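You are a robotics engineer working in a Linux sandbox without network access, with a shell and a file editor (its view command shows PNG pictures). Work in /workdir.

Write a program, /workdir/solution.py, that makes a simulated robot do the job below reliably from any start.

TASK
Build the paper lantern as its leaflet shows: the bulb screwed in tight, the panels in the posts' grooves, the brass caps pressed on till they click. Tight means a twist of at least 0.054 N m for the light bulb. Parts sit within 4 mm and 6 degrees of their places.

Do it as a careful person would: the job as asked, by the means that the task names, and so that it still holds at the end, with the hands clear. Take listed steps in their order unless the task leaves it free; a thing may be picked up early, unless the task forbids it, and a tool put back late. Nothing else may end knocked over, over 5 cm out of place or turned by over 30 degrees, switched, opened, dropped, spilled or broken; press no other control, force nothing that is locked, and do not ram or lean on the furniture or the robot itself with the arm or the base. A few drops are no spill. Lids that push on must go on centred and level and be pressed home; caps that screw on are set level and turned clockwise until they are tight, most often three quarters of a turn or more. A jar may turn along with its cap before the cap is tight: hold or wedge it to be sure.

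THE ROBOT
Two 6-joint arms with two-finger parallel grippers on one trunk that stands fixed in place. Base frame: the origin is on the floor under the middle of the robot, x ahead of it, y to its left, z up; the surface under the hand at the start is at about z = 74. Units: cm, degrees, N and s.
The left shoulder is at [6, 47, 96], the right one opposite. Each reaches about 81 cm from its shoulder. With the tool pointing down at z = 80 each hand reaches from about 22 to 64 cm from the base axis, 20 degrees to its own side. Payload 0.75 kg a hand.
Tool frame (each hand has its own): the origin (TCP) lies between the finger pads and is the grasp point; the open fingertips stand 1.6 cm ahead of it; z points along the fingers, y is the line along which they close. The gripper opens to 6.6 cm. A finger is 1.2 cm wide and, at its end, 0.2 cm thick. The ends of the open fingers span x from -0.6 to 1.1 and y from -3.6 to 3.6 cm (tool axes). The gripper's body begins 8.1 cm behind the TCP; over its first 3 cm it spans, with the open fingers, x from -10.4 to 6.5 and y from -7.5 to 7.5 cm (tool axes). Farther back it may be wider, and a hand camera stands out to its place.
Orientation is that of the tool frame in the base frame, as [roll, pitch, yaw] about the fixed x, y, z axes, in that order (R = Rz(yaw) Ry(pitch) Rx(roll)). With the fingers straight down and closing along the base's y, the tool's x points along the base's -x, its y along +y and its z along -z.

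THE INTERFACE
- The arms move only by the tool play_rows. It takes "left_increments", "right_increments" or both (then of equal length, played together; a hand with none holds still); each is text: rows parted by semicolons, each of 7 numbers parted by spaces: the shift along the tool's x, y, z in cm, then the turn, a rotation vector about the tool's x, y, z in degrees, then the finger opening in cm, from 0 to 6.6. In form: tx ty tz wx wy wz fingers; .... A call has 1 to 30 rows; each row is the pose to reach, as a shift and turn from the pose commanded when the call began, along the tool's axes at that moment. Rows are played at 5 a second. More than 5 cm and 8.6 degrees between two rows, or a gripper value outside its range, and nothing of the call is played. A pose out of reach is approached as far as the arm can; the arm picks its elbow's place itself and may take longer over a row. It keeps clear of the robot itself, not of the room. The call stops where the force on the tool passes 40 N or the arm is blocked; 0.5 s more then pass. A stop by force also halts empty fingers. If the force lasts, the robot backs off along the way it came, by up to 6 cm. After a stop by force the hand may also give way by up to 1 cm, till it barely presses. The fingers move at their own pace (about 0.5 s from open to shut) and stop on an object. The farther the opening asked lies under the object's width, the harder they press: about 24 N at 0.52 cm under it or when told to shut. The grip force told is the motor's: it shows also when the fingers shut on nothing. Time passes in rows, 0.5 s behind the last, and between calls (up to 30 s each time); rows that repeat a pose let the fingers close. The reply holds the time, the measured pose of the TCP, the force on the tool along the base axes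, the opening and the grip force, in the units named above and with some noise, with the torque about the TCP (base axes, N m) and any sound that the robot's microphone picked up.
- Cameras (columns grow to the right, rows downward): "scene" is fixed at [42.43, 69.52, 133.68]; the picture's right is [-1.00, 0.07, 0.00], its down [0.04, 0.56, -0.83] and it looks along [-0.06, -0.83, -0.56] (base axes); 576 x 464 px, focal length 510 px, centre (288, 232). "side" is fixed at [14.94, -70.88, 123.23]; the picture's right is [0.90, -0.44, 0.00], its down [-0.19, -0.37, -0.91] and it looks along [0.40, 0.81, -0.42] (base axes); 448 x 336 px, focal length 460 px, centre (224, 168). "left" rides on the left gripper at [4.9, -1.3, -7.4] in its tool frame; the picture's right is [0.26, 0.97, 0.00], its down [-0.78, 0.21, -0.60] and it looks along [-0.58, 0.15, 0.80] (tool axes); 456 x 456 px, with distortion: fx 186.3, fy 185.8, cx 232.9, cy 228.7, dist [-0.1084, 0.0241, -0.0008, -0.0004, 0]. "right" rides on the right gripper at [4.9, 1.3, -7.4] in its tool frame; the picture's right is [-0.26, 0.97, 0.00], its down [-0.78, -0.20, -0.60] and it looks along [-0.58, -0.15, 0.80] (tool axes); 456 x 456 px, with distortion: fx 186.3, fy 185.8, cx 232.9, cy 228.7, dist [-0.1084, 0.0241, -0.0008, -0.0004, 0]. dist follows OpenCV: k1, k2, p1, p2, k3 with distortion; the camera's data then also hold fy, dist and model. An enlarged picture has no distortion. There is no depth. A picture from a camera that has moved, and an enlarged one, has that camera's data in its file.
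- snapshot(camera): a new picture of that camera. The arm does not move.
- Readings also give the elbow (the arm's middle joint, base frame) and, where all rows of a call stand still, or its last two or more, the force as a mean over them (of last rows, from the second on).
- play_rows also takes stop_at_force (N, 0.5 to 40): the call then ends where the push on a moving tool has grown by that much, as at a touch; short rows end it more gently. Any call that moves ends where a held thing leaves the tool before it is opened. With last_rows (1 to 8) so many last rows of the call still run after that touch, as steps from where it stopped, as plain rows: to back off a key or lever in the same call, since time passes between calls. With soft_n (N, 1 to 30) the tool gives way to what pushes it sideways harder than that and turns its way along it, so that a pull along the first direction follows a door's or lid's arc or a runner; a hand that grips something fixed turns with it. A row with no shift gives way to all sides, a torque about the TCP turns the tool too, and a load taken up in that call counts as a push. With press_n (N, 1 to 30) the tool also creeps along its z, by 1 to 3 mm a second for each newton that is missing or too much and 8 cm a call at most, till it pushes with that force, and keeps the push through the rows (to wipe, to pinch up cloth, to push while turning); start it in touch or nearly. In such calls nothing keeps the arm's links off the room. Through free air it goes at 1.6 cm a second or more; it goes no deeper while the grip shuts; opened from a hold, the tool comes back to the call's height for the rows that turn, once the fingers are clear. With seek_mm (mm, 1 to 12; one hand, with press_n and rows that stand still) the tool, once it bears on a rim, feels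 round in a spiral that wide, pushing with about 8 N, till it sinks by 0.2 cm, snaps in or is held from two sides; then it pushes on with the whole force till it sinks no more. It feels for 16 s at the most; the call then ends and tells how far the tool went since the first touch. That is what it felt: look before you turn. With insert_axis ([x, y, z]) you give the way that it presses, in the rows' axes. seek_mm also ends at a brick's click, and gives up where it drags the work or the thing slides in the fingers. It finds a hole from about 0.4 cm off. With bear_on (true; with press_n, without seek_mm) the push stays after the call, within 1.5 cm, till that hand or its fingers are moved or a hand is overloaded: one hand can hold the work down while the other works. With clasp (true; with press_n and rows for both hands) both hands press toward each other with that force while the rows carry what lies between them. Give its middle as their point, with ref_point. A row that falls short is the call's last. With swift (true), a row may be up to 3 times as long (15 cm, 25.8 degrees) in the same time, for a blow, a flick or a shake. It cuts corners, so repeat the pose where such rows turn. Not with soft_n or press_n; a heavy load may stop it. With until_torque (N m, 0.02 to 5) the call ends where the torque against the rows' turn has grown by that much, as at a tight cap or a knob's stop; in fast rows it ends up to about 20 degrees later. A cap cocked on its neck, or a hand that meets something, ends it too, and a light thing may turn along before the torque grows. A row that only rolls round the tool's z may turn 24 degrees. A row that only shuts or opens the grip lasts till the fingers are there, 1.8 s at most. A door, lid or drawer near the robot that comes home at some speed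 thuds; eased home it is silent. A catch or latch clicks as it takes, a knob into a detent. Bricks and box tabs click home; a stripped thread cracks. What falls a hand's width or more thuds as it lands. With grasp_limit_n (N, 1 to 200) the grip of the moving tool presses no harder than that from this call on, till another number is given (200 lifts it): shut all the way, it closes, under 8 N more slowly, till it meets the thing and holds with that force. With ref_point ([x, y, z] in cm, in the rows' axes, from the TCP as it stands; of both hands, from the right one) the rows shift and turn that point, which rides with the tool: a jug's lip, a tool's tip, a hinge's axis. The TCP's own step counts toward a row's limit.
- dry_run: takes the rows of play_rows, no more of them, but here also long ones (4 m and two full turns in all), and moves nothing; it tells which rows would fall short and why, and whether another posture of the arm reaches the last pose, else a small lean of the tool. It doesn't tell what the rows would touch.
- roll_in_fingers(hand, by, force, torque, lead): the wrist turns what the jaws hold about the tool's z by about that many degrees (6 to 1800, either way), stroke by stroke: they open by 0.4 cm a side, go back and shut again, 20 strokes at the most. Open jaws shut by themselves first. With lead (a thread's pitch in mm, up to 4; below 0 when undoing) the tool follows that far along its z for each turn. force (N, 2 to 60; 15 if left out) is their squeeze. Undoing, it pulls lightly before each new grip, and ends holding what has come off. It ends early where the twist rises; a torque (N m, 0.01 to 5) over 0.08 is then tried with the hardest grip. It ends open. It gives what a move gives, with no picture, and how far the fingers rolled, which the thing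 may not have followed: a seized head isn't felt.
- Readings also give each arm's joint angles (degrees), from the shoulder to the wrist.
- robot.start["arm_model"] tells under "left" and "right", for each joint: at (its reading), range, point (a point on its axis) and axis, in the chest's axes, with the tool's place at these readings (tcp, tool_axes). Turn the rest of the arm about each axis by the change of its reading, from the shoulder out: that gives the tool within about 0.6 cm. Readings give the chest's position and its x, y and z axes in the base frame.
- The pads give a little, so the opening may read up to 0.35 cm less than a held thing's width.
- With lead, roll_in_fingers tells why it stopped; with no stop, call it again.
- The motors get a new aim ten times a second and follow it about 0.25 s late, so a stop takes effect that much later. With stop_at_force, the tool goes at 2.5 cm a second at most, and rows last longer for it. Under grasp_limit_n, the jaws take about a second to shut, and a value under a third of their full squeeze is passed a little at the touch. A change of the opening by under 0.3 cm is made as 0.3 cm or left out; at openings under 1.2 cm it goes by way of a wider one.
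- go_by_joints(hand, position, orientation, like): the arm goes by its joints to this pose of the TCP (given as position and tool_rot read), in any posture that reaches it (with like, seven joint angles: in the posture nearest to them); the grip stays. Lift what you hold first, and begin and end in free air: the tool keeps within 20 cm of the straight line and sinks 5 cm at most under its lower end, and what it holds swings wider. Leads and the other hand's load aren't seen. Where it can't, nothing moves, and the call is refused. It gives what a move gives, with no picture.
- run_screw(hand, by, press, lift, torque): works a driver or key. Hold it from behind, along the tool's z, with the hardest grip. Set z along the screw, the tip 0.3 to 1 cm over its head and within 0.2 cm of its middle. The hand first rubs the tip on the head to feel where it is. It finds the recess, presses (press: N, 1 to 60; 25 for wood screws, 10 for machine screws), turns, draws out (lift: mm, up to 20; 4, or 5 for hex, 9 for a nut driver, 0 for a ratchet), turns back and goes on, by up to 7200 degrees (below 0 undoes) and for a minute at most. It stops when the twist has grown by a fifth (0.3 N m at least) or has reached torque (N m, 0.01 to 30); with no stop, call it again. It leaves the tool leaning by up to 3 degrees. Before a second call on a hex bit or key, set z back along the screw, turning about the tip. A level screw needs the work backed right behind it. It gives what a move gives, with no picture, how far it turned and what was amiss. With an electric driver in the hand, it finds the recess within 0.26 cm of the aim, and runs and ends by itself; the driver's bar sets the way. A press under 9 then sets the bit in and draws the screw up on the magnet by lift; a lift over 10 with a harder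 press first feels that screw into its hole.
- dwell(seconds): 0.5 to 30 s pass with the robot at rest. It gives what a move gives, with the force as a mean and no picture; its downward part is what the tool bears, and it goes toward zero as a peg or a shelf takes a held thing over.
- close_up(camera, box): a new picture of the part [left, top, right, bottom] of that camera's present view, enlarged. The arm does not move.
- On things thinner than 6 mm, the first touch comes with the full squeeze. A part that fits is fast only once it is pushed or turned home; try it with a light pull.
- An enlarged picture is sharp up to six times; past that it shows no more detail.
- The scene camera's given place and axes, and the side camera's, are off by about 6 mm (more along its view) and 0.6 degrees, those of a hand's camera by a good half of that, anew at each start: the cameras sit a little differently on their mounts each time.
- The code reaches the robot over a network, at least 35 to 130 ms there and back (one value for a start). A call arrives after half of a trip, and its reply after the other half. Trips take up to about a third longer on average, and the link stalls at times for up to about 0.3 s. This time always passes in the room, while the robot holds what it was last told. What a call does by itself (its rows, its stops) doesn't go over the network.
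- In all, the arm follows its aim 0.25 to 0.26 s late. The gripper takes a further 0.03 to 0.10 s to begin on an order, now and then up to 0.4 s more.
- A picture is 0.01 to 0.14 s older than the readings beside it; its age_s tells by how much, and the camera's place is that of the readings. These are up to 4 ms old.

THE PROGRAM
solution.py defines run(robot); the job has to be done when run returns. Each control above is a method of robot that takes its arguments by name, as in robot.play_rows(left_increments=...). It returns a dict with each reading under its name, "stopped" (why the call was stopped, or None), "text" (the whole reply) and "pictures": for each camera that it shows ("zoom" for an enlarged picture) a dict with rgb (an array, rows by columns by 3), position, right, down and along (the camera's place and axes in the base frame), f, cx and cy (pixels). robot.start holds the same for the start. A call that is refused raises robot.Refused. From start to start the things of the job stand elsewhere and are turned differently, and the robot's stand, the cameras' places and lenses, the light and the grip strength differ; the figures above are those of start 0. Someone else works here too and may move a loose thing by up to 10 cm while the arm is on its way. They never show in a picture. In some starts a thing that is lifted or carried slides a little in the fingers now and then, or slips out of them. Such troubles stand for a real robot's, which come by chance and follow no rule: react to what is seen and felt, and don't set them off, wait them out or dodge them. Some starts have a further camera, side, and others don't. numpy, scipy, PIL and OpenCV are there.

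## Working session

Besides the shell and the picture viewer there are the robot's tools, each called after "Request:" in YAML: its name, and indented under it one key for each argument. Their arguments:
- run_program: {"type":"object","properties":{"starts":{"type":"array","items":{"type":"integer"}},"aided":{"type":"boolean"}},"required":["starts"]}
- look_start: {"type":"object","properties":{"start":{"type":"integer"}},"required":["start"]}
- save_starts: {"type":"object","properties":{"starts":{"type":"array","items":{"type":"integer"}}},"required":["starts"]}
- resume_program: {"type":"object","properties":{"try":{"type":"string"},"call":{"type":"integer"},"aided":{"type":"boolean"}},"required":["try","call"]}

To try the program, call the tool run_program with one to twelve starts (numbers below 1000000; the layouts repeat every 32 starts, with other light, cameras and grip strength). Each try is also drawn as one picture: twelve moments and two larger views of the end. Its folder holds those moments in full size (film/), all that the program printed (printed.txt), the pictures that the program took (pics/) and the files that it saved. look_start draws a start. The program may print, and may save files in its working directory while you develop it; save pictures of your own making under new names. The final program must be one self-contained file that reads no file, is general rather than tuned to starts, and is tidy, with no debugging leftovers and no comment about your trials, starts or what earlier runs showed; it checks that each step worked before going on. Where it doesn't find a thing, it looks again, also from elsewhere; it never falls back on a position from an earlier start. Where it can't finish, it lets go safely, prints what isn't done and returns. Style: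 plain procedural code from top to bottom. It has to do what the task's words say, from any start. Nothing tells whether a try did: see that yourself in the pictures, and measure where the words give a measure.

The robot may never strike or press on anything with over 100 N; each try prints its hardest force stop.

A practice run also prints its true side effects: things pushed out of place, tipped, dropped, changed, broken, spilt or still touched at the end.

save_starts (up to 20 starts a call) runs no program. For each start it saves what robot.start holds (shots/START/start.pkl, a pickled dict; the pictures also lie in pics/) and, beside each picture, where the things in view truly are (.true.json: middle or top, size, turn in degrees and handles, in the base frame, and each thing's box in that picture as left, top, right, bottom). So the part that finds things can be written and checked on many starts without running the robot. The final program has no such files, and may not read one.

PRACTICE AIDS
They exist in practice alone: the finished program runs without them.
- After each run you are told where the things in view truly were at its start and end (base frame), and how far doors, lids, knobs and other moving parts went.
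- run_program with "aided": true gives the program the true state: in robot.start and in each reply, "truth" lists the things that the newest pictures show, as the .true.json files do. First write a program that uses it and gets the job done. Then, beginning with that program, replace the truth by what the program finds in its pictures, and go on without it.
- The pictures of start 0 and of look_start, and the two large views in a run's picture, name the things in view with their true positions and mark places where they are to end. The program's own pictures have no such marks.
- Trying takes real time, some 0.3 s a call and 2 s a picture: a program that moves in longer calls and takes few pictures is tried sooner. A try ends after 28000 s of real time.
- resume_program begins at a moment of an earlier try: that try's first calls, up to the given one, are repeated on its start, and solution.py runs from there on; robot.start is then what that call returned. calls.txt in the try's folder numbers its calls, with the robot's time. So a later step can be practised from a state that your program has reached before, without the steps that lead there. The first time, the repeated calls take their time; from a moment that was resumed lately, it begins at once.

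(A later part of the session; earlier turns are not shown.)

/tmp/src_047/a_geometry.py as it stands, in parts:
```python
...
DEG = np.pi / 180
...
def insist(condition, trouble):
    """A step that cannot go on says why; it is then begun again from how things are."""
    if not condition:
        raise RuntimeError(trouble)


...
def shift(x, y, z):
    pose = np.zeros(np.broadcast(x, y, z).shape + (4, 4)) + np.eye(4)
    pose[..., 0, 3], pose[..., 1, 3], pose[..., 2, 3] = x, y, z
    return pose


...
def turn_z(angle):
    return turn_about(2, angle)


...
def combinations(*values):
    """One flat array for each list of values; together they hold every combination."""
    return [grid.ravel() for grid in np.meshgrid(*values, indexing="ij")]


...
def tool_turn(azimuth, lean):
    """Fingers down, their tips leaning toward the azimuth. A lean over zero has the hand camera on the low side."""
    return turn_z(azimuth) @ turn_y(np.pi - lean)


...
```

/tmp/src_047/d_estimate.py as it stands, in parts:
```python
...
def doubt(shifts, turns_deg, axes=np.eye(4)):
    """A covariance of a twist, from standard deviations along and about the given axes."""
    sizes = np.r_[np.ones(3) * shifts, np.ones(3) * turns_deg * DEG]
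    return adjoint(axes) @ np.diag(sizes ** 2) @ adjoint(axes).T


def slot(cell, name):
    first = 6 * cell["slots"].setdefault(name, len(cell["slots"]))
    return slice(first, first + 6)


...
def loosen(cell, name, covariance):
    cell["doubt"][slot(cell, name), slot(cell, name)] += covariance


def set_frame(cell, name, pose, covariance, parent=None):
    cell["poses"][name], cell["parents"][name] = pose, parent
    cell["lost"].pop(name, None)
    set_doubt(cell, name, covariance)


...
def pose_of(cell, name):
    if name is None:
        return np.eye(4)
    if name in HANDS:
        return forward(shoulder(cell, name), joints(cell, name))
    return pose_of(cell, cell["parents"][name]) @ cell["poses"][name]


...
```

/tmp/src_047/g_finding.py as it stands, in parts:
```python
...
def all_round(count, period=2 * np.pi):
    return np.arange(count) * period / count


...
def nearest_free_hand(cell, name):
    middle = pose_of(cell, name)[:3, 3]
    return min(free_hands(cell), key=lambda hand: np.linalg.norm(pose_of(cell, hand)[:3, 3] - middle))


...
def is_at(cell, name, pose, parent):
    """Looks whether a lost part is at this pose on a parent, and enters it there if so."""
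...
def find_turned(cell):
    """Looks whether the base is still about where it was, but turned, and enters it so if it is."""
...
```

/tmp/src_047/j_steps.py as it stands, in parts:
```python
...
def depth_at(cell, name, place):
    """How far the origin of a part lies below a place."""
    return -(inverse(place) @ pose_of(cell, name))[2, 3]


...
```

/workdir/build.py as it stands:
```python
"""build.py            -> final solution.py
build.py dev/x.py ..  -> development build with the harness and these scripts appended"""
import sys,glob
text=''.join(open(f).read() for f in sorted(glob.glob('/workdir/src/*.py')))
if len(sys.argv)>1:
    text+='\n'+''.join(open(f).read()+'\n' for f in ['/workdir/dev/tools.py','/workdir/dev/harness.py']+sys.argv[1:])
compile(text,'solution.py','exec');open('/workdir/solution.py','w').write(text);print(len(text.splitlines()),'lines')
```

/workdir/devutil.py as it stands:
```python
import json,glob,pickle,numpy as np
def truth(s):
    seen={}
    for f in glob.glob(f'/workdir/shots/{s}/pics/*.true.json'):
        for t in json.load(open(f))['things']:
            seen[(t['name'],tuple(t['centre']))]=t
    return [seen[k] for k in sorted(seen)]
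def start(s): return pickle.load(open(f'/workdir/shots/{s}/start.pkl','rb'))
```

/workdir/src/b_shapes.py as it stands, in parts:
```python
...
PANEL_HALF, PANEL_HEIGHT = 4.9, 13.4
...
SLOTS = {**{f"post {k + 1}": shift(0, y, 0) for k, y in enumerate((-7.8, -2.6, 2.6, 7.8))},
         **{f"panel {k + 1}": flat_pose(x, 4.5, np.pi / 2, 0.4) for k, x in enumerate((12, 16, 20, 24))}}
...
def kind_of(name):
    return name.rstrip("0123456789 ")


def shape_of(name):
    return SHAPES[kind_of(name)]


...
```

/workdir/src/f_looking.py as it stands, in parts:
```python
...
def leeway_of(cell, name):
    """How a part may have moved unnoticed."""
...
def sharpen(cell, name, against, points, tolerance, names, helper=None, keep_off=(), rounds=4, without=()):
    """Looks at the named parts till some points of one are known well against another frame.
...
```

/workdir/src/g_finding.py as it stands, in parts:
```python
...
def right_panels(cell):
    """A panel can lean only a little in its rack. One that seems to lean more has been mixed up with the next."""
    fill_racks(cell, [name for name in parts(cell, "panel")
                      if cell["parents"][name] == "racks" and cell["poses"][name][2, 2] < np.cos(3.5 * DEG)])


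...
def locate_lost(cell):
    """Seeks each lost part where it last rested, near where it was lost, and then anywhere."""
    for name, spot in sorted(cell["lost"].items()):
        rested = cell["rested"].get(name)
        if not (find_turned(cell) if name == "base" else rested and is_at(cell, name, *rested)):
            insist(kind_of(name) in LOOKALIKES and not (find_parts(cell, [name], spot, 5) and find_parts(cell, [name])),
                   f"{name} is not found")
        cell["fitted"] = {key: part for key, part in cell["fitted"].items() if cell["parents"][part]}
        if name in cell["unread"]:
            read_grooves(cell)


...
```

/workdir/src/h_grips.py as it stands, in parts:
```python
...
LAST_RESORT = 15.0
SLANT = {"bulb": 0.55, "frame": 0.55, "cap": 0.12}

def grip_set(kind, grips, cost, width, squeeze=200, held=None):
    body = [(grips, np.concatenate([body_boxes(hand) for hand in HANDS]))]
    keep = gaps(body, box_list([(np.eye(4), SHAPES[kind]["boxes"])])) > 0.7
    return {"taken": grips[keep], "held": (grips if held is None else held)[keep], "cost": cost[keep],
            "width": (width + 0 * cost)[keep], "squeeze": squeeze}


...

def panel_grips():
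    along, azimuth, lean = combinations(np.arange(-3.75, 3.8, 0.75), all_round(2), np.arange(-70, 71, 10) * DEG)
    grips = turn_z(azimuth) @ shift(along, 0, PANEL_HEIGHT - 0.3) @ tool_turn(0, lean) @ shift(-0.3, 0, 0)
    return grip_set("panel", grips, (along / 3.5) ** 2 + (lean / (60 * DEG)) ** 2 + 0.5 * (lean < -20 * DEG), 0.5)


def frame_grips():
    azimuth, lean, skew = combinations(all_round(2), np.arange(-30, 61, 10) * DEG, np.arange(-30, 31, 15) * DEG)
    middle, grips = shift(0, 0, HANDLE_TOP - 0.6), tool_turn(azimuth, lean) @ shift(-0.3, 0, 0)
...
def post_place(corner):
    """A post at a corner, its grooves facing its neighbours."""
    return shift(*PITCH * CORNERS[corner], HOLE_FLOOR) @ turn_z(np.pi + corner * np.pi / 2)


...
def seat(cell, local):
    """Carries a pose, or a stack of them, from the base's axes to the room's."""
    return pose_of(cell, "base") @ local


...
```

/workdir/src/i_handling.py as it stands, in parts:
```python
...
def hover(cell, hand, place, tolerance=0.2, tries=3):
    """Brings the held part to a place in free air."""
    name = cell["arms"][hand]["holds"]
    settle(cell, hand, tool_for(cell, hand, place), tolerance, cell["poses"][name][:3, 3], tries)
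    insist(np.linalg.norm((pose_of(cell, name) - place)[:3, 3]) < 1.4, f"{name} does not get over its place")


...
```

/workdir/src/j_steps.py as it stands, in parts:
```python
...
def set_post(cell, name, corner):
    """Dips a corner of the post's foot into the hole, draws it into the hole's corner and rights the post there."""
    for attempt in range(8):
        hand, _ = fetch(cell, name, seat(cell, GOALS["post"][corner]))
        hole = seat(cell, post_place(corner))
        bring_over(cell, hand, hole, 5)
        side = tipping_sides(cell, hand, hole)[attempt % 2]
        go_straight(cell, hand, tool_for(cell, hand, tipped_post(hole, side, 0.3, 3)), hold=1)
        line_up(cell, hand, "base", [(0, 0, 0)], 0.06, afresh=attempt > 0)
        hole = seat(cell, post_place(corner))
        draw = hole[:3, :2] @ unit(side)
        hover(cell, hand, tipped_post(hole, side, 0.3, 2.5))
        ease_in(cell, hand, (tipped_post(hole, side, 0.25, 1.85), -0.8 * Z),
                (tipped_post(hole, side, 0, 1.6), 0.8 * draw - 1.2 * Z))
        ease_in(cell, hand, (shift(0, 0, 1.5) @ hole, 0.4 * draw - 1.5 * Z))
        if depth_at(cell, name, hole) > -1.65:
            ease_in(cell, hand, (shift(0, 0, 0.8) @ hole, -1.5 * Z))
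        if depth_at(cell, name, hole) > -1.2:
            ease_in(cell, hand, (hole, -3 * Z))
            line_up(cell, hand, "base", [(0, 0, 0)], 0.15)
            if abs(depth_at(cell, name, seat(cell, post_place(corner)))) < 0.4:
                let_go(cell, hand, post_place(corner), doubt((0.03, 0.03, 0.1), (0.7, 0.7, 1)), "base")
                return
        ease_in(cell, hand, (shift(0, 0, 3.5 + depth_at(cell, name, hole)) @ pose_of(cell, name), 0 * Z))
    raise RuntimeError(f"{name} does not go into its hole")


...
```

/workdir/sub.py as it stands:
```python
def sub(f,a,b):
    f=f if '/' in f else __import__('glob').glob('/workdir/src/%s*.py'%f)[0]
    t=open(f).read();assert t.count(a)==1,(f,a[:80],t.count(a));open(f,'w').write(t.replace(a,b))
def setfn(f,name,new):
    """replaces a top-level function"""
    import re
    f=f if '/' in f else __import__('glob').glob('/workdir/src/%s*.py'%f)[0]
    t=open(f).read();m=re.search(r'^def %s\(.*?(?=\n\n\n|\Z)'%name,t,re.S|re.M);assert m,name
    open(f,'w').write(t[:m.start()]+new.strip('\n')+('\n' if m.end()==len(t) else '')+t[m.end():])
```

View /tmp/m.png

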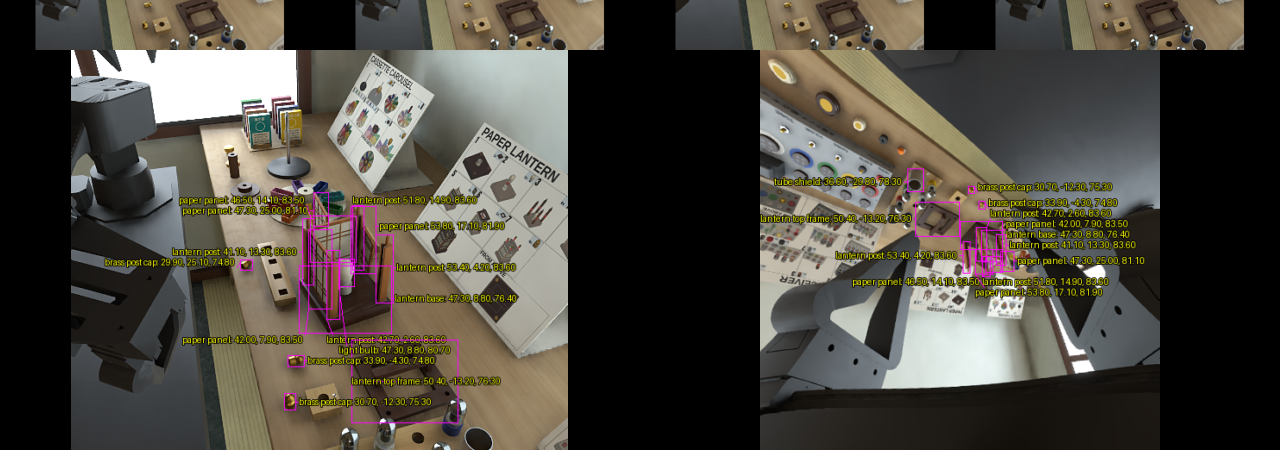

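```bash
cd /workdir && cat > /tmp/e.py <<'E'
from sub import *
setfn('g_','is_at','''def is_at(cell, name, pose, parent, spread):
    """Looks whether a lost part is at this pose on a parent, within a spread, and enters it there if so."""
    lost = {key: cell[key][name] for key in ("poses", "parents", "lost")}
    points = shape_of(name)["boxes"][0]
    for helper in (None, nearest_free_hand(cell, name)):
        set_frame(cell, name, pose, spread, parent)
        if (sharpen(cell, name, parent, points, 0.05, [name], helper, rounds=2)[name] or 0) > 0.6:
            return True
    for key, value in lost.items():
        cell[key][name] = value
    return False


def has_fallen_back(cell, name):
    """Looks whether a lost part is where it last rested or, if it is a panel, anywhere along its slot."""
    pose, parent = cell["rested"][name]
    guesses = [(pose, doubt(0.15, 2))]
    if kind_of(name) == "panel" and parent == "racks":
        askew = doubt((1.2, 0.4, 0.3), (4, 7, 4), shift(0, 0, PANEL_HEIGHT / 2))
        guesses += [(SLOTS[name] @ shift(along, 0, 0), askew) for along in (0, 3, -3, 6, -6, 9, -9)]
    return any(is_at(cell, name, guess, parent, spread) for guess, spread in guesses)
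''')
sub('g_','''        rested = cell["rested"].get(name)
        if not (find_turned(cell) if name == "base" else rested and is_at(cell, name, *rested)):
''','''        if not (find_turned(cell) if name == "base" else name in cell["rested"] and has_fallen_back(cell, name)):
''')
sub('g_','''cell["poses"][name][2, 2] < np.cos(3.5 * DEG)])''','''abs(cell["poses"][name][2, 1]) > 3.5 * DEG])''')
setfn('h_','panel_grips','''def panel_grips():
    """Grips on the top rail. The deep ones are preferred, as they still hold a panel that slides a little."""
    along, depth, azimuth, lean = combinations(np.arange(-3.75, 3.8, 0.75), [0.3, 1.3], all_round(2),
                                               np.arange(-70, 71, 10) * DEG)
    grips = turn_z(azimuth) @ shift(along, 0, PANEL_HEIGHT - depth) @ tool_turn(0, lean) @ shift(-0.3, 0, 0)
    cost = (along / 3.5) ** 2 + (lean / (60 * DEG)) ** 2 + 0.5 * (lean < -20 * DEG) + 3 * (depth < 1)
    return grip_set("panel", grips, cost, 0.5)
''')
sub('h_','SLANT = {"bulb": 0.55, "frame": 0.55, "cap": 0.12}','SLANT = {"bulb": 0.55, "panel": 0.3, "frame": 0.55, "cap": 0.12}')
sub('i_','''    insist(np.linalg.norm((pose_of(cell, name) - place)[:3, 3]) < 1.4, f"{name} does not get over its place")
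''','''    if np.linalg.norm((pose_of(cell, name) - place)[:3, 3]) > 1.4:
        loosen(cell, name, leeway_of(cell, name))
        raise RuntimeError(f"{name} does not get over its place")
''')
sub('j_','''            if abs(depth_at(cell, name, seat(cell, post_place(corner)))) < 0.4:
''','''            offset = pose_of(cell, name) - seat(cell, post_place(corner))
            if np.hypot(*offset[:2, 3]) < 0.9 and abs(offset[2, 3]) < 0.4:
''')
E
PYTHONPATH=/workdir python3 /tmp/e.py; grep -n "def set_frame" -A14 src/d_*.py; sed -n 115,274p src/k_*.py; cat mockall
```

```text
33:def set_frame(cell, name, pose, covariance, parent=None):
34-    cell["poses"][name], cell["parents"][name] = pose, parent
35-    cell["lost"].pop(name, None)
36-    set_doubt(cell, name, covariance)
37-
38-
39-def change_axes(cell, name, change):
40-    """Gives a frame new axes, which have this pose in its old ones."""
41-    place, carry = slot(cell, name), adjoint(inverse(change))
42-    cell["poses"][name] = cell["poses"][name] @ change
43-    cell["doubt"][place, :] = carry @ cell["doubt"][place, :]
44-    cell["doubt"][:, place] = cell["doubt"][:, place] @ carry.T
45-
46-
47-def lose(cell, name):

def wall_eases(cell, site):
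    for kind in ("panel", "post"):
        yield fitting_ease(imagine_built(cell, site, kind), kind, site[None], 1200)[0]


def site_eases(cell, site, stuck):
    """The eases of all that is to be done with the lantern at a site. Those that are soon worked out come first."""
    for name in stuck:
        yield best_taking(imagine_built(cell, site, kind_of(name)), name) / 2
    clear, path = copy_of(cell), base_path(cell, site, 1.0)
    yield -10 * HOPELESS * (path is None)
    if path is None:
        return
    for name in in_the_way(cell, path):
        yield best_clearing(cell, name, path)[0] if name == "frame" else best_taking(cell, name) - RELAY_COST
        del clear["poses"][name]
    for name in set(parts(clear, *RESTS)) - set(stuck):
        yield best_taking(imagine_built(clear, site, kind_of(name)), name) / 2
    if not np.allclose(site, pose_of(cell, "base")):
        yield -RELAY_COST - np.linalg.norm((path[-1] - path[0])[:3, 3]) / 8
        yield -HOPELESS * (sliding_grip(clear, path)[0] < 3)
    over = site @ shift(0, 0, BULB_TIGHT + 6.5)
    yield -HOPELESS * (max(free_stroke(imagine_built(clear, site, "bulb"), hand, over)[0] for hand in HANDS) < 50 * DEG)
    yield from wall_eases(clear, site)


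def likely_sites(cell):
    """The sites at which the base has room, with a rough ease for each."""
    sites = (shift(*table_spots(cell, 1.5).T)[:, None] @ turn_z(all_round(6, np.pi / 2))).reshape(-1, 4, 4)
    nearest = apply(inverse(pose_of(cell, "racks")) @ sites, np.c_[7 * CORNERS, np.zeros(4)])[..., 0].min(1)
    roomy = (nearest > TABLE_EDGE) & (distances_to(fixed_bodies(cell), sites) > 0.9)
    sites = np.r_[[pose_of(cell, "base")], sites[roomy]]
    upright = (sites @ shift(0, 0, BULB_TIGHT + 5.5))[:, None] @ tool_turn(all_round(3), 0)
    scores = np.max([reach_ease(cell, hand, upright, 1, 35 * DEG).max(1) for hand in HANDS], 0)
    sites, scores = sites[np.isfinite(scores)], scores[np.isfinite(scores)]
    for name in parts(cell, *RESTS):
        cost = 20 if name == "frame" else RELAY_COST if best_taking(cell, name) > -np.inf else HOPELESS
        scores -= cost * np.clip((3 - distances_to(body_of(cell, name), sites)) / 2, 0, 1)
    unbuilt = imagine_built(cell, shift(0, 0, -50), "panel")
    scores += np.concatenate([fitting_ease(unbuilt, "panel", sites[k:k + 200], 0) for k in range(0, len(sites), 200)])
    return sites, scores + RELAY_COST * np.isclose(sites, pose_of(cell, "base")).all((1, 2))


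def choose_site(cell):
    """Tries the likely sites, those unlike the ones tried before first, till no better one is to be expected."""
    sites, scores = likely_sites(cell)
    stuck = [name for name in parts(cell, *RESTS) if best_taking(cell, name) < -LAST_RESORT]
    best, best_ease, likeness = pose_of(cell, "base"), -10 * HOPELESS, np.zeros(len(sites))
    for count in range(min(len(sites), 300)):
        k = np.argmax(scores - likeness)
        if scores.max() - 7 < best_ease or count > max(14, -best_ease):
            break
        total = 0
        for term in site_eases(cell, sites[k], stuck):
            total += max(term, -10 * HOPELESS if term > -np.inf else -HOPELESS)
            if total < best_ease:
                break
        if total > best_ease:
            best, best_ease = sites[k], total
        turns = np.abs(wrap(heading(sites[:, :3, 0]) - heading(sites[k, :3, 0]), np.pi / 2))
        apart = np.linalg.norm(sites[:, :2, 3] - sites[k, :2, 3], axis=1)
        likeness = np.maximum(likeness, 6 * (apart + 10 * turns < 4))
        scores[k] = -np.inf
    return best


def clear_path(cell, path, spare=()):
    for _ in range(16):
        locate_lost(cell)
        names = [name for name in parts(cell, *GOALS) if holder_of(cell, name)] or in_the_way(cell, path, spare)
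        if not names:
            return
        (score, hand, grip, place), name = max(((best_clearing(cell, name, path, spare), name) for name in names),
                                               key=lambda move: move[0][0])
        if holder_of(cell, name):
            insist(score > -np.inf, f"there is no place for {name}")
            put_down(cell, hand, place)
        elif score > -np.inf:
            pick_up(cell, hand, name, grip)
        else:
            return


def path_length(path):
    """How far a corner of the base is from where the path would bring it."""
    return np.linalg.norm(apply(path[-1], FRAME_HOLES) - apply(path[0], FRAME_HOLES), axis=1).max()


def watch_base(cell, against):
    loosen(cell, "base", doubt((0.15, 0.15, 0.1), (1, 1, 7)))
    return sharpen(cell, "base", against, FRAME_HOLES, 0.1, ["base"], rounds=2)["base"] or find_turned(cell)


def slide_base(cell, path):
    """Takes the base by its socket and draws it along a path. The hand bears its weight, or it would not turn."""
    count, _, hand, grip = sliding_grip(cell, path)
    take_hold(cell, hand, "base", grip)
    make_room(cell, hand, posture(shoulder(cell, hand), tool_for(cell, hand, path[:count])))
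    ease_in(cell, hand, (path[0], 0 * Z))
    site, pull = path[-1], np.zeros(3)
    for _ in range(7):
        path = base_path(cell, site) if watch_base(cell, hand) else None
        count = 0 if path is None or path_length(path) < 0.5 else sliding_grip(cell, path)[0]
        if count < 2:
            break
        if path_length(path) > 7:
            count = min(count, max(5, sum(path_length([path[0], place]) < 5 for place in path)))
        path = path[1:count]
        if ease_in(cell, hand, *[(shift(*pull) @ place, 0 * Z) for place in path])["stopped"]:
            break
        pull = np.clip(pull / 2 + (path[-1] - pose_of(cell, "base"))[:3, 3] * (0.7, 0.7, 0), -1.5, 1.5)
    place = levelled(pose_of(cell, "base"), site[2, 3])
    ease_in(cell, hand, (place, -WEIGHT["base"] * Z))
    let_go(cell, hand, place, resting_doubt("base", place, 0.4, 4))
    if not (sharpen(cell, "base", None, FRAME_HOLES, 0.05, ["base"], rounds=3)["base"] or find_turned(cell)):
        lose(cell, "base")


def set_base(cell, site):
    """Brings the base to the site, or as near to it as a few grips do, and makes room round it."""
    for _ in range(4):
        locate_lost(cell)
        path = base_path(cell, site)
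        if path is None or path_length(path) < 0.9:
            break
        clear_path(cell, path)
        if np.allclose(path[0], pose_of(cell, "base"), atol=0.3) and sliding_grip(cell, path)[0] > 1:
            slide_base(cell, path)
    locate_lost(cell)
    clear_path(cell, levelled(pose_of(cell, "base"), site[2, 3])[None])


def take_site(cell):
    """Brings the base to the best site that it can be brought to, and gives that site."""
    for _ in range(3):
        site = choose_site(cell)
        persist(cell, set_base, site)
        if cKDTree(apply(site, FRAME_HOLES)).query(apply(pose_of(cell, "base"), FRAME_HOLES))[0].max() < 2.5:
            break
    return site


def keep_site(cell, site):
    """Brings the base back to its site if it has shifted to a much worse one."""
    here = levelled(pose_of(cell, "base"), site[2, 3])
    set_base(cell, site if sum(wall_eases(cell, here)) < sum(wall_eases(cell, site)) - 2 * RELAY_COST else here)


def make_way(cell):
    """Where the frame has to change hands and caps lie on the only places for that, moves these away."""
    check_places(cell, on_table(cell))
    goals, bare, spare = seat(cell, GOALS["frame"][0]), copy_of(cell), []
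    for cap in parts(cell, "cap"):
        del bare["poses"][cap]
    if max(best_move(cell, "frame", goals)[0], best_relay(cell, "frame", goals, cell)[0]) < -LAST_RESORT:
        place = best_relay(bare, "frame", goals, bare)[3]
        spare = [] if place is None else [(place, np.array([block(8.5, 8.5, 0, 3)]))]
    if spare or len(free_hands(cell)) < 2:
        clear_path(cell, pose_of(cell, "base")[None], spare)
#!/bin/bash
# mockall a b c ... : runs the mock on two cores
cd /workdir; printf '%s\n' "$@" | V=1 OMP_NUM_THREADS=1 xargs -P2 -n1 python3 dev/mock.py 2>&1 | sed -E 's/(!! Trouble: [^.]*\. )\1+/\1x /g' | sort -n
```

```bash
cd /workdir && python3 build.py dev/s_full.py && wc -l solution.py && diff -r /tmp/src_047 src | head -300
```

```text
3239 lines
3239 solution.py
diff -r /tmp/src_047/b_shapes.py src/b_shapes.py
147,149c147,149
< def finger_bodies(tool, opening, slices=(0, 0.5, 1.2, 2.4, 4.2, 9.7)):
<     """Both fingers as steps: they widen and thicken from the tip back."""
<     finger = np.array([((-0.3 - 0.31 * taper, 0, FINGER_TIP - back),
---
> def finger_bodies(tool, opening, slices=(0, 0.5, 1.2, 2.4, 4.2, 9.7), gape=0.0):
>     """Both fingers as steps: they widen, thicken and gape from the tip back."""
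>     finger = np.array([((-0.3 - 0.31 * taper, gape * front, FINGER_TIP - back),
diff -r /tmp/src_047/f_looking.py src/f_looking.py
15c15
<             bodies += finger_bodies(links[6], cell["arms"][hand]["width"], np.arange(0, 9.1, 0.75))
---
>             bodies += finger_bodies(links[6], cell["arms"][hand]["width"], np.arange(0, 9.1, 0.75), 0.1)
108a109,123
> def check_slide(cell, view, name):
>     """A post's long edges look the same when it has slid down in the fingers. Tries whether its ends lie lower."""
>     pose, _, spread, hiding = sighting(cell, view["camera"], name)
>     lengthwise, options = doubt((0, 0, 0.25), 0), [(0, 0)]
>     for slide in (0, -0.7, -1.4, -2.1):
>         fit = match_shape(view, shape_of(name), pose @ shift(0, 0, slide), spread + lengthwise * (slide < 0),
>                           [(shift(0, 0, -slide) @ body, boxes) for body, boxes in hiding])
>         if fit:
>             merit = (fit["agree"] - 0.3).sum() - fit["surprise"]
>             options.append((merit - 6, slide + fit["twist"][2]) if slide else (merit, 0))
>     if max(options)[1]:
>         cell["poses"][name] = cell["poses"][name] @ shift(0, 0, max(options)[1])
>         loosen(cell, name, lengthwise)
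> 
> 
111c126
<     view = take_view(cell, camera, points)
---
>     view, qualities = take_view(cell, camera, points), {}
115c130,133
<     return {name: measure(cell, view, name, leeway_of(cell, name)) for name in names}
---
>         if kind_of(name) == "post" and cell["parents"][name] in HANDS:
>             check_slide(cell, view, name)
>         qualities[name] = measure(cell, view, name, leeway_of(cell, name))
>     return qualities
200a219
>     border = 2.0 if kind_of(name) == "post" and holder_of(cell, name) else 0.6
205c224
<         shown = round_about(np.concatenate([corners_of(cell, part) for part in names]), 0.6)
---
>         shown = round_about(np.concatenate([corners_of(cell, part) for part in names]), border)
diff -r /tmp/src_047/g_finding.py src/g_finding.py
153c153
<                       if cell["parents"][name] == "racks" and cell["poses"][name][2, 2] < np.cos(3.5 * DEG)])
---
>                       if cell["parents"][name] == "racks" and abs(cell["poses"][name][2, 1]) > 3.5 * DEG])
309,310c309,310
< def is_at(cell, name, pose, parent):
<     """Looks whether a lost part is at this pose on a parent, and enters it there if so."""
---
> def is_at(cell, name, pose, parent, spread):
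>     """Looks whether a lost part is at this pose on a parent, within a spread, and enters it there if so."""
312d311
<     set_frame(cell, name, pose, doubt(0.15, 2), parent)
314a314
>         set_frame(cell, name, pose, spread, parent)
317d316
<         set_frame(cell, name, pose, doubt(0.15, 2), parent)
322a322,331
> def has_fallen_back(cell, name):
>     """Looks whether a lost part is where it last rested or, if it is a panel, anywhere along its slot."""
>     pose, parent = cell["rested"][name]
>     guesses = [(pose, doubt(0.15, 2))]
>     if kind_of(name) == "panel" and parent == "racks":
>         askew = doubt((1.2, 0.4, 0.3), (4, 7, 4), shift(0, 0, PANEL_HEIGHT / 2))
>         guesses += [(SLOTS[name] @ shift(along, 0, 0), askew) for along in (0, 3, -3, 6, -6, 9, -9)]
>     return any(is_at(cell, name, guess, parent, spread) for guess, spread in guesses)
> 
> 
344,345c353
<         rested = cell["rested"].get(name)
<         if not (find_turned(cell) if name == "base" else rested and is_at(cell, name, *rested)):
---
>         if not (find_turned(cell) if name == "base" else name in cell["rested"] and has_fallen_back(cell, name)):
diff -r /tmp/src_047/h_grips.py src/h_grips.py
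4c4
< # A grip is a pose of the tool in the part's axes. A cap that is taken askew turns as the fingers
---
> # A grip is a pose of the tool in the part's axes. A part that is taken askew turns as the fingers
9c9
< SLANT = {"bulb": 0.55, "cap": 0.12}
---
> SLANT = {"bulb": 0.55, "panel": 0.3, "frame": 0.55, "cap": 0.12}
34,36c34,39
<     along, azimuth, lean = combinations(np.arange(-3.75, 3.8, 0.75), all_round(2), np.arange(-70, 71, 10) * DEG)
<     grips = turn_z(azimuth) @ shift(along, 0, PANEL_HEIGHT - 0.3) @ tool_turn(0, lean) @ shift(-0.3, 0, 0)
<     return grip_set("panel", grips, (along / 3.5) ** 2 + (lean / (60 * DEG)) ** 2 + 0.5 * (lean < -20 * DEG), 0.5)
---
>     """Grips on the top rail. The deep ones are preferred, as they still hold a panel that slides a little."""
>     along, depth, azimuth, lean = combinations(np.arange(-3.75, 3.8, 0.75), [0.3, 1.3], all_round(2),
>                                                np.arange(-70, 71, 10) * DEG)
>     grips = turn_z(azimuth) @ shift(along, 0, PANEL_HEIGHT - depth) @ tool_turn(0, lean) @ shift(-0.3, 0, 0)
>     cost = (along / 3.5) ** 2 + (lean / (60 * DEG)) ** 2 + 0.5 * (lean < -20 * DEG) + 3 * (depth < 1)
>     return grip_set("panel", grips, cost, 0.5)
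40,42c43,46
<     azimuth, lean = combinations(all_round(2), np.arange(-30, 61, 10) * DEG)
<     grips = shift(0, 0, HANDLE_TOP - 0.6) @ tool_turn(azimuth, lean) @ shift(-0.3, 0, 0)
<     return grip_set("frame", grips, ((lean - 15 * DEG) / (35 * DEG)) ** 2, 1.22)
---
>     azimuth, lean, skew = combinations(all_round(2), np.arange(-30, 61, 10) * DEG, np.arange(-30, 31, 15) * DEG)
>     middle, grips = shift(0, 0, HANDLE_TOP - 0.6), tool_turn(azimuth, lean) @ shift(-0.3, 0, 0)
>     cost = ((lean - 15 * DEG) / (35 * DEG)) ** 2 + LAST_RESORT * (skew != 0)
>     return grip_set("frame", middle @ turn_x(skew) @ grips, cost, 1.22 + 1.4 * np.abs(skew), held=middle @ grips)
diff -r /tmp/src_047/i_handling.py src/i_handling.py
114c114,116
<     insist(np.linalg.norm((pose_of(cell, name) - place)[:3, 3]) < 1.4, f"{name} does not get over its place")
---
>     if np.linalg.norm((pose_of(cell, name) - place)[:3, 3]) > 1.4:
>         loosen(cell, name, leeway_of(cell, name))
>         raise RuntimeError(f"{name} does not get over its place")
diff -r /tmp/src_047/j_steps.py src/j_steps.py
138c138,139
<             if abs(depth_at(cell, name, seat(cell, post_place(corner)))) < 0.4:
---
>             offset = pose_of(cell, name) - seat(cell, post_place(corner))
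>             if np.hypot(*offset[:2, 3]) < 0.9 and abs(offset[2, 3]) < 0.4:
```

```bash
cd /workdir && timeout 560 ./mockall 2 5 9 12 | cut -c1-420
```

```text
2 t68 len4309 MB369 SITE (45.5,6.5|0) -24.2 t14 L:base(15,-22)>[45,7](15,15) R:bulb(29,-69)>(-50,90) L:post 3(40,0)>(40,0) R:post 1(40,0)>(40,90) L:post 2(20,90)>(20,-90) L:post 4(30,-90)>(30,-90) L:panel 3(-10,-90)>(-10,0) L:panel 1(-20,-90)>(-20,-90) L:panel 2(-40,-90)>(-40,-90) L:panel 4(-40,-90)>(-40,0) R:frame(10,83)>[53,-16](10,0) R:frame(50,0)>(50,90) R:cap 2(-30,-156)>(60,75) R:cap 1(10,-155)>[35,-4](10,0) L:
5 t72 len3412 MB821 SITE (45.5,8.5|0) -29.5 t16 L:base(0,-156)>[46,8](0,159) R:bulb(41,32)>[34,2](41,137) R:bulb(19,0)>(-60,75) L:post 3(30,0)>(30,0) L:post 2(30,180)>(30,0) L:post 4(30,-90)>(30,0) L:post 1(30,-90)>(30,-90) L:panel 3(-10,-90)>(-10,0) L:panel 4(-10,-90)>(-10,-90) L:panel 1(-40,-90)>(-40,0) L:panel 2(-40,-90)>(-40,-90) R:frame(60,3)>(60,90) R:cap 2(40,154)>(-50,75) L:cap 1(-20,-174)>(70,15) L:cap 3(-20
9 t178 len3575 MB610 SITE (36.5,-25.5|75) -42.9 t119 R:frame(10,84)>[62,-40](10,30) R:bulb(-9,-121)>[44,-42](-9,-150) R:base(15,-20)>[37,-25](15,0) R:bulb(-29,-150)>(50,-30) R:post 1(30,90)>(30,-15) R:post 2(30,90)>(30,-15) R:post 3(30,90)>(30,75) R:post 4(30,0)>(30,75) R:panel 1(-20,90)>(-20,75) R:panel 2(-40,90)>(-40,-15) R:panel 3(50,90)>(50,75) R:panel 4(60,90)>(60,-15) R:frame(10,30)>(10,75) R:cap 4(-20,71)>(70,
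12 t153 len3495 MB381 SITE (40.5,-1.5|0) -39.4 t91 R:cap 4(-40,114)>[39,-16](50,0) R:cap 2(-10,-9)>[41,-22](-10,180) R:base(30,45)>[41,-1](30,75) R:bulb(19,-79)>(-60,105) L:post 4(40,-90)>(40,0) L:post 3(50,-90)>(50,-90) L:post 2(30,180)>(30,0) L:post 1(30,-90)>(30,-90) L:panel 1(-20,-90)>(-20,-90) L:panel 4(-20,-90)>(-20,0) L:panel 2(50,-90)>(50,-90) L:panel 3(70,-90)>(70,0) R:frame(20,82)>(20,90) R:cap 4(-10,135)>(
```

```bash
cd /workdir && ls runs/047_start130/views | tail -8 && ./lg 047_start130 | tail -20 | cut -c1-200 && grep -n "^def " src/h_grips.py src/i_handling.py src/k_site.py src/l_job.py
```

```text
0497.jpg
0497.pkl
0498.jpg
0498.pkl
0499.jpg
0499.pkl
0500.jpg
0500.pkl
[458 810s] !! Trouble: frame is not where it was.
[463 816s]    see 463 right frame q0.04 n606 s4 REJECTED [ 0.04 -0.01 -0.11] [-1.8  2.4 -2.6]
[464 816s]    see 464 left frame q0.05 n502 s3 REJECTED [ 0.26  0.16 -0.02] [ 0.5  1.2 -0.3]
[465 816s]    see 465 right frame q0.05 n685 s2 REJECTED [ 0.06 -0.13  0.14] [ 0.6  0.7 -0.9]
[466 816s]    see 466 left frame q0.04 n527 s2 REJECTED [0.12 0.02 0.08] [0.9 1.8 0.3]
[466 816s]   -> is_at frame False
[468 816s]    see 468 right frame q0.08 n804 s1 REJECTED [-0.19 -0.01  0.05] [ 0.  -0.1 -7.1]
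[468 816s]    see 468 right frame q0.09 n569 s3 REJECTED [ 1.08 -1.36 -0.07] [ 0.  -0.  -1.1]
[468 816s]    see 468 right frame q0.33 n640 s10 REJECTED [-0.92 -0.76  0.18] [ 0.1 -0.1 18.2]
[468 816s]    see 468 right frame q0.10 n772 s2 REJECTED [0.5  0.9  0.04] [-0.1 -0.1 -9.9]
[468 816s]   -> examine right camera frame [ 58.07 -12.95] True [ 58.56 -13.44  74.  ] yaw 129.9 tilt 0.1
[472 816s] !! Trouble: frame is out of reach.
[476 816s] !! Trouble: frame is out of reach.
[484 816s] !! Trouble: frame is out of reach.
[488 816s] !! Trouble: frame is out of reach.
[496 816s] !! Trouble: frame is out of reach.
[500 816s] !! Trouble: frame is out of reach.
[500 816s] !! Stopped: a step has failed again and again.
[502 836s] !! Not done: frame, cap.
[502 836s] END real 977s cpu 96s rss 312
src/h_grips.py:12:def grip_set(kind, grips, cost, width, squeeze=200, held=None):
src/h_grips.py:19:def base_grips():
src/h_grips.py:27:def post_grips():
src/h_grips.py:33:def panel_grips():
src/h_grips.py:42:def frame_grips():
src/h_grips.py:49:def round_grips(kind, heights, pulls, skews):
src/h_grips.py:60:def cap_grips():
src/h_grips.py:68:def bulb_grips():
src/h_grips.py:78:def clearance(cell, hand, tools, opening, fixed):
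src/h_grips.py:86:def reach_ease(cell, hand, tools, rise, least_elbow):
src/h_grips.py:95:def passing_room(cell, hand, name, tools, widths, rise, most):
src/h_grips.py:110:def ease(cell, hand, name, places, state, before, rise=LIFT, most=1200):
src/h_grips.py:139:def as_if_loose(cell, name):
src/h_grips.py:143:def lift_for(cell, name):
src/h_grips.py:148:def ease_of_taking(cell, hand, name):
src/h_grips.py:158:def best_move(cell, name, places, costs=0, rise=LIFT):
src/h_grips.py:176:def post_place(corner):
src/h_grips.py:181:def panel_place(side, flip=0, along=0, across=0, height=0, swing=0, end=1):
src/h_grips.py:196:def seat(cell, local):
src/h_grips.py:201:def drop_costs(goals):
src/i_handling.py:12:def go_to(cell, hand, tool, **options):
src/i_handling.py:20:def widest_opening(cell, hand, name, tool, width):
src/i_handling.py:27:def off_table(cell, hand, tool):
src/i_handling.py:33:def reach_for(cell, hand, name, grip, width):
src/i_handling.py:53:def shut_on(cell, hand, name, grip):
src/i_handling.py:70:def take_hold(cell, hand, name, grip):
src/i_handling.py:77:def lift(cell, hand, rise):
src/i_handling.py:83:def pick_up(cell, hand, name, grip):
src/i_handling.py:90:def let_go(cell, hand, pose, covariance, parent=None):
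src/i_handling.py:100:def tool_for(cell, hand, place):
src/i_handling.py:105:def bring_over(cell, hand, place, rise=LIFT):
src/i_handling.py:110:def hover(cell, hand, place, tolerance=0.2, tries=3):
src/i_handling.py:119:def ease_in(cell, hand, *steps, pace=0.8):
src/i_handling.py:124:def line_up(cell, hand, onto, points, tolerance, others=(), afresh=False):
src/i_handling.py:156:def on_table(cell):
src/i_handling.py:160:def lower_onto(cell, hand, place):
src/i_handling.py:175:def put_down(cell, hand, place):
src/i_handling.py:182:def regrip(cell, hand, grip, place):
src/i_handling.py:198:def table_spots(cell, step):
src/i_handling.py:203:def resting_places(cell, name, margin, count):
src/i_handling.py:213:def onward_ease(cell, name, places, goals, worth, rise):
src/i_handling.py:222:def best_relay(cell, name, goals, later):
src/i_handling.py:241:def best_regrip(cell, name, goals):
src/i_handling.py:253:def relay_guess(cell, names, goals):
src/i_handling.py:266:def room_at(cell, hand, goals):
src/i_handling.py:273:def fetch(cell, name, goals):
src/k_site.py:10:def imagine_built(cell, site, kind):
src/k_site.py:20:def fitting_ease(cell, kind, sites, most):
src/k_site.py:37:def distances_to(bodies, sites):
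src/k_site.py:41:def body_of(cell, name):
src/k_site.py:45:def loose_parts(cell):
src/k_site.py:49:def fixed_bodies(cell):
src/k_site.py:53:def base_path(cell, site, margin=0.3):
src/k_site.py:72:def sliding_grip(cell, path):
src/k_site.py:88:def best_taking(cell, name):
src/k_site.py:92:def in_the_way(cell, path, spare=()):
src/k_site.py:108:def best_clearing(cell, name, path, spare=()):
src/k_site.py:116:def wall_eases(cell, site):
src/k_site.py:121:def site_eases(cell, site, stuck):
src/k_site.py:142:def likely_sites(cell):
src/k_site.py:159:def choose_site(cell):
src/k_site.py:182:def clear_path(cell, path, spare=()):
src/k_site.py:199:def path_length(path):
src/k_site.py:204:def watch_base(cell, against):
src/k_site.py:209:def slide_base(cell, path):
src/k_site.py:234:def set_base(cell, site):
src/k_site.py:248:def take_site(cell):
src/k_site.py:258:def keep_site(cell, site):
src/k_site.py:264:def make_way(cell):
src/l_job.py:9:def park(cell):
src/l_job.py:14:def find(cell, names):
src/l_job.py:19:def survey(cell):
src/l_job.py:37:def easiest_order(cell, kind, names, seats):
src/l_job.py:65:def open_seats(cell, kind):
src/l_job.py:69:def next_pair(cell, kind):
src/l_job.py:79:def is_seated(cell, name, k):
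src/l_job.py:97:def fit_next(cell, kind):
src/l_job.py:107:def back_off(cell):
src/l_job.py:117:def put_back(cell, kinds):
src/l_job.py:126:def persist(cell, step, *arguments):
src/l_job.py:144:def fit_all(cell, kind):
src/l_job.py:160:def build(cell, done):
src/l_job.py:174:def run(robot):
```

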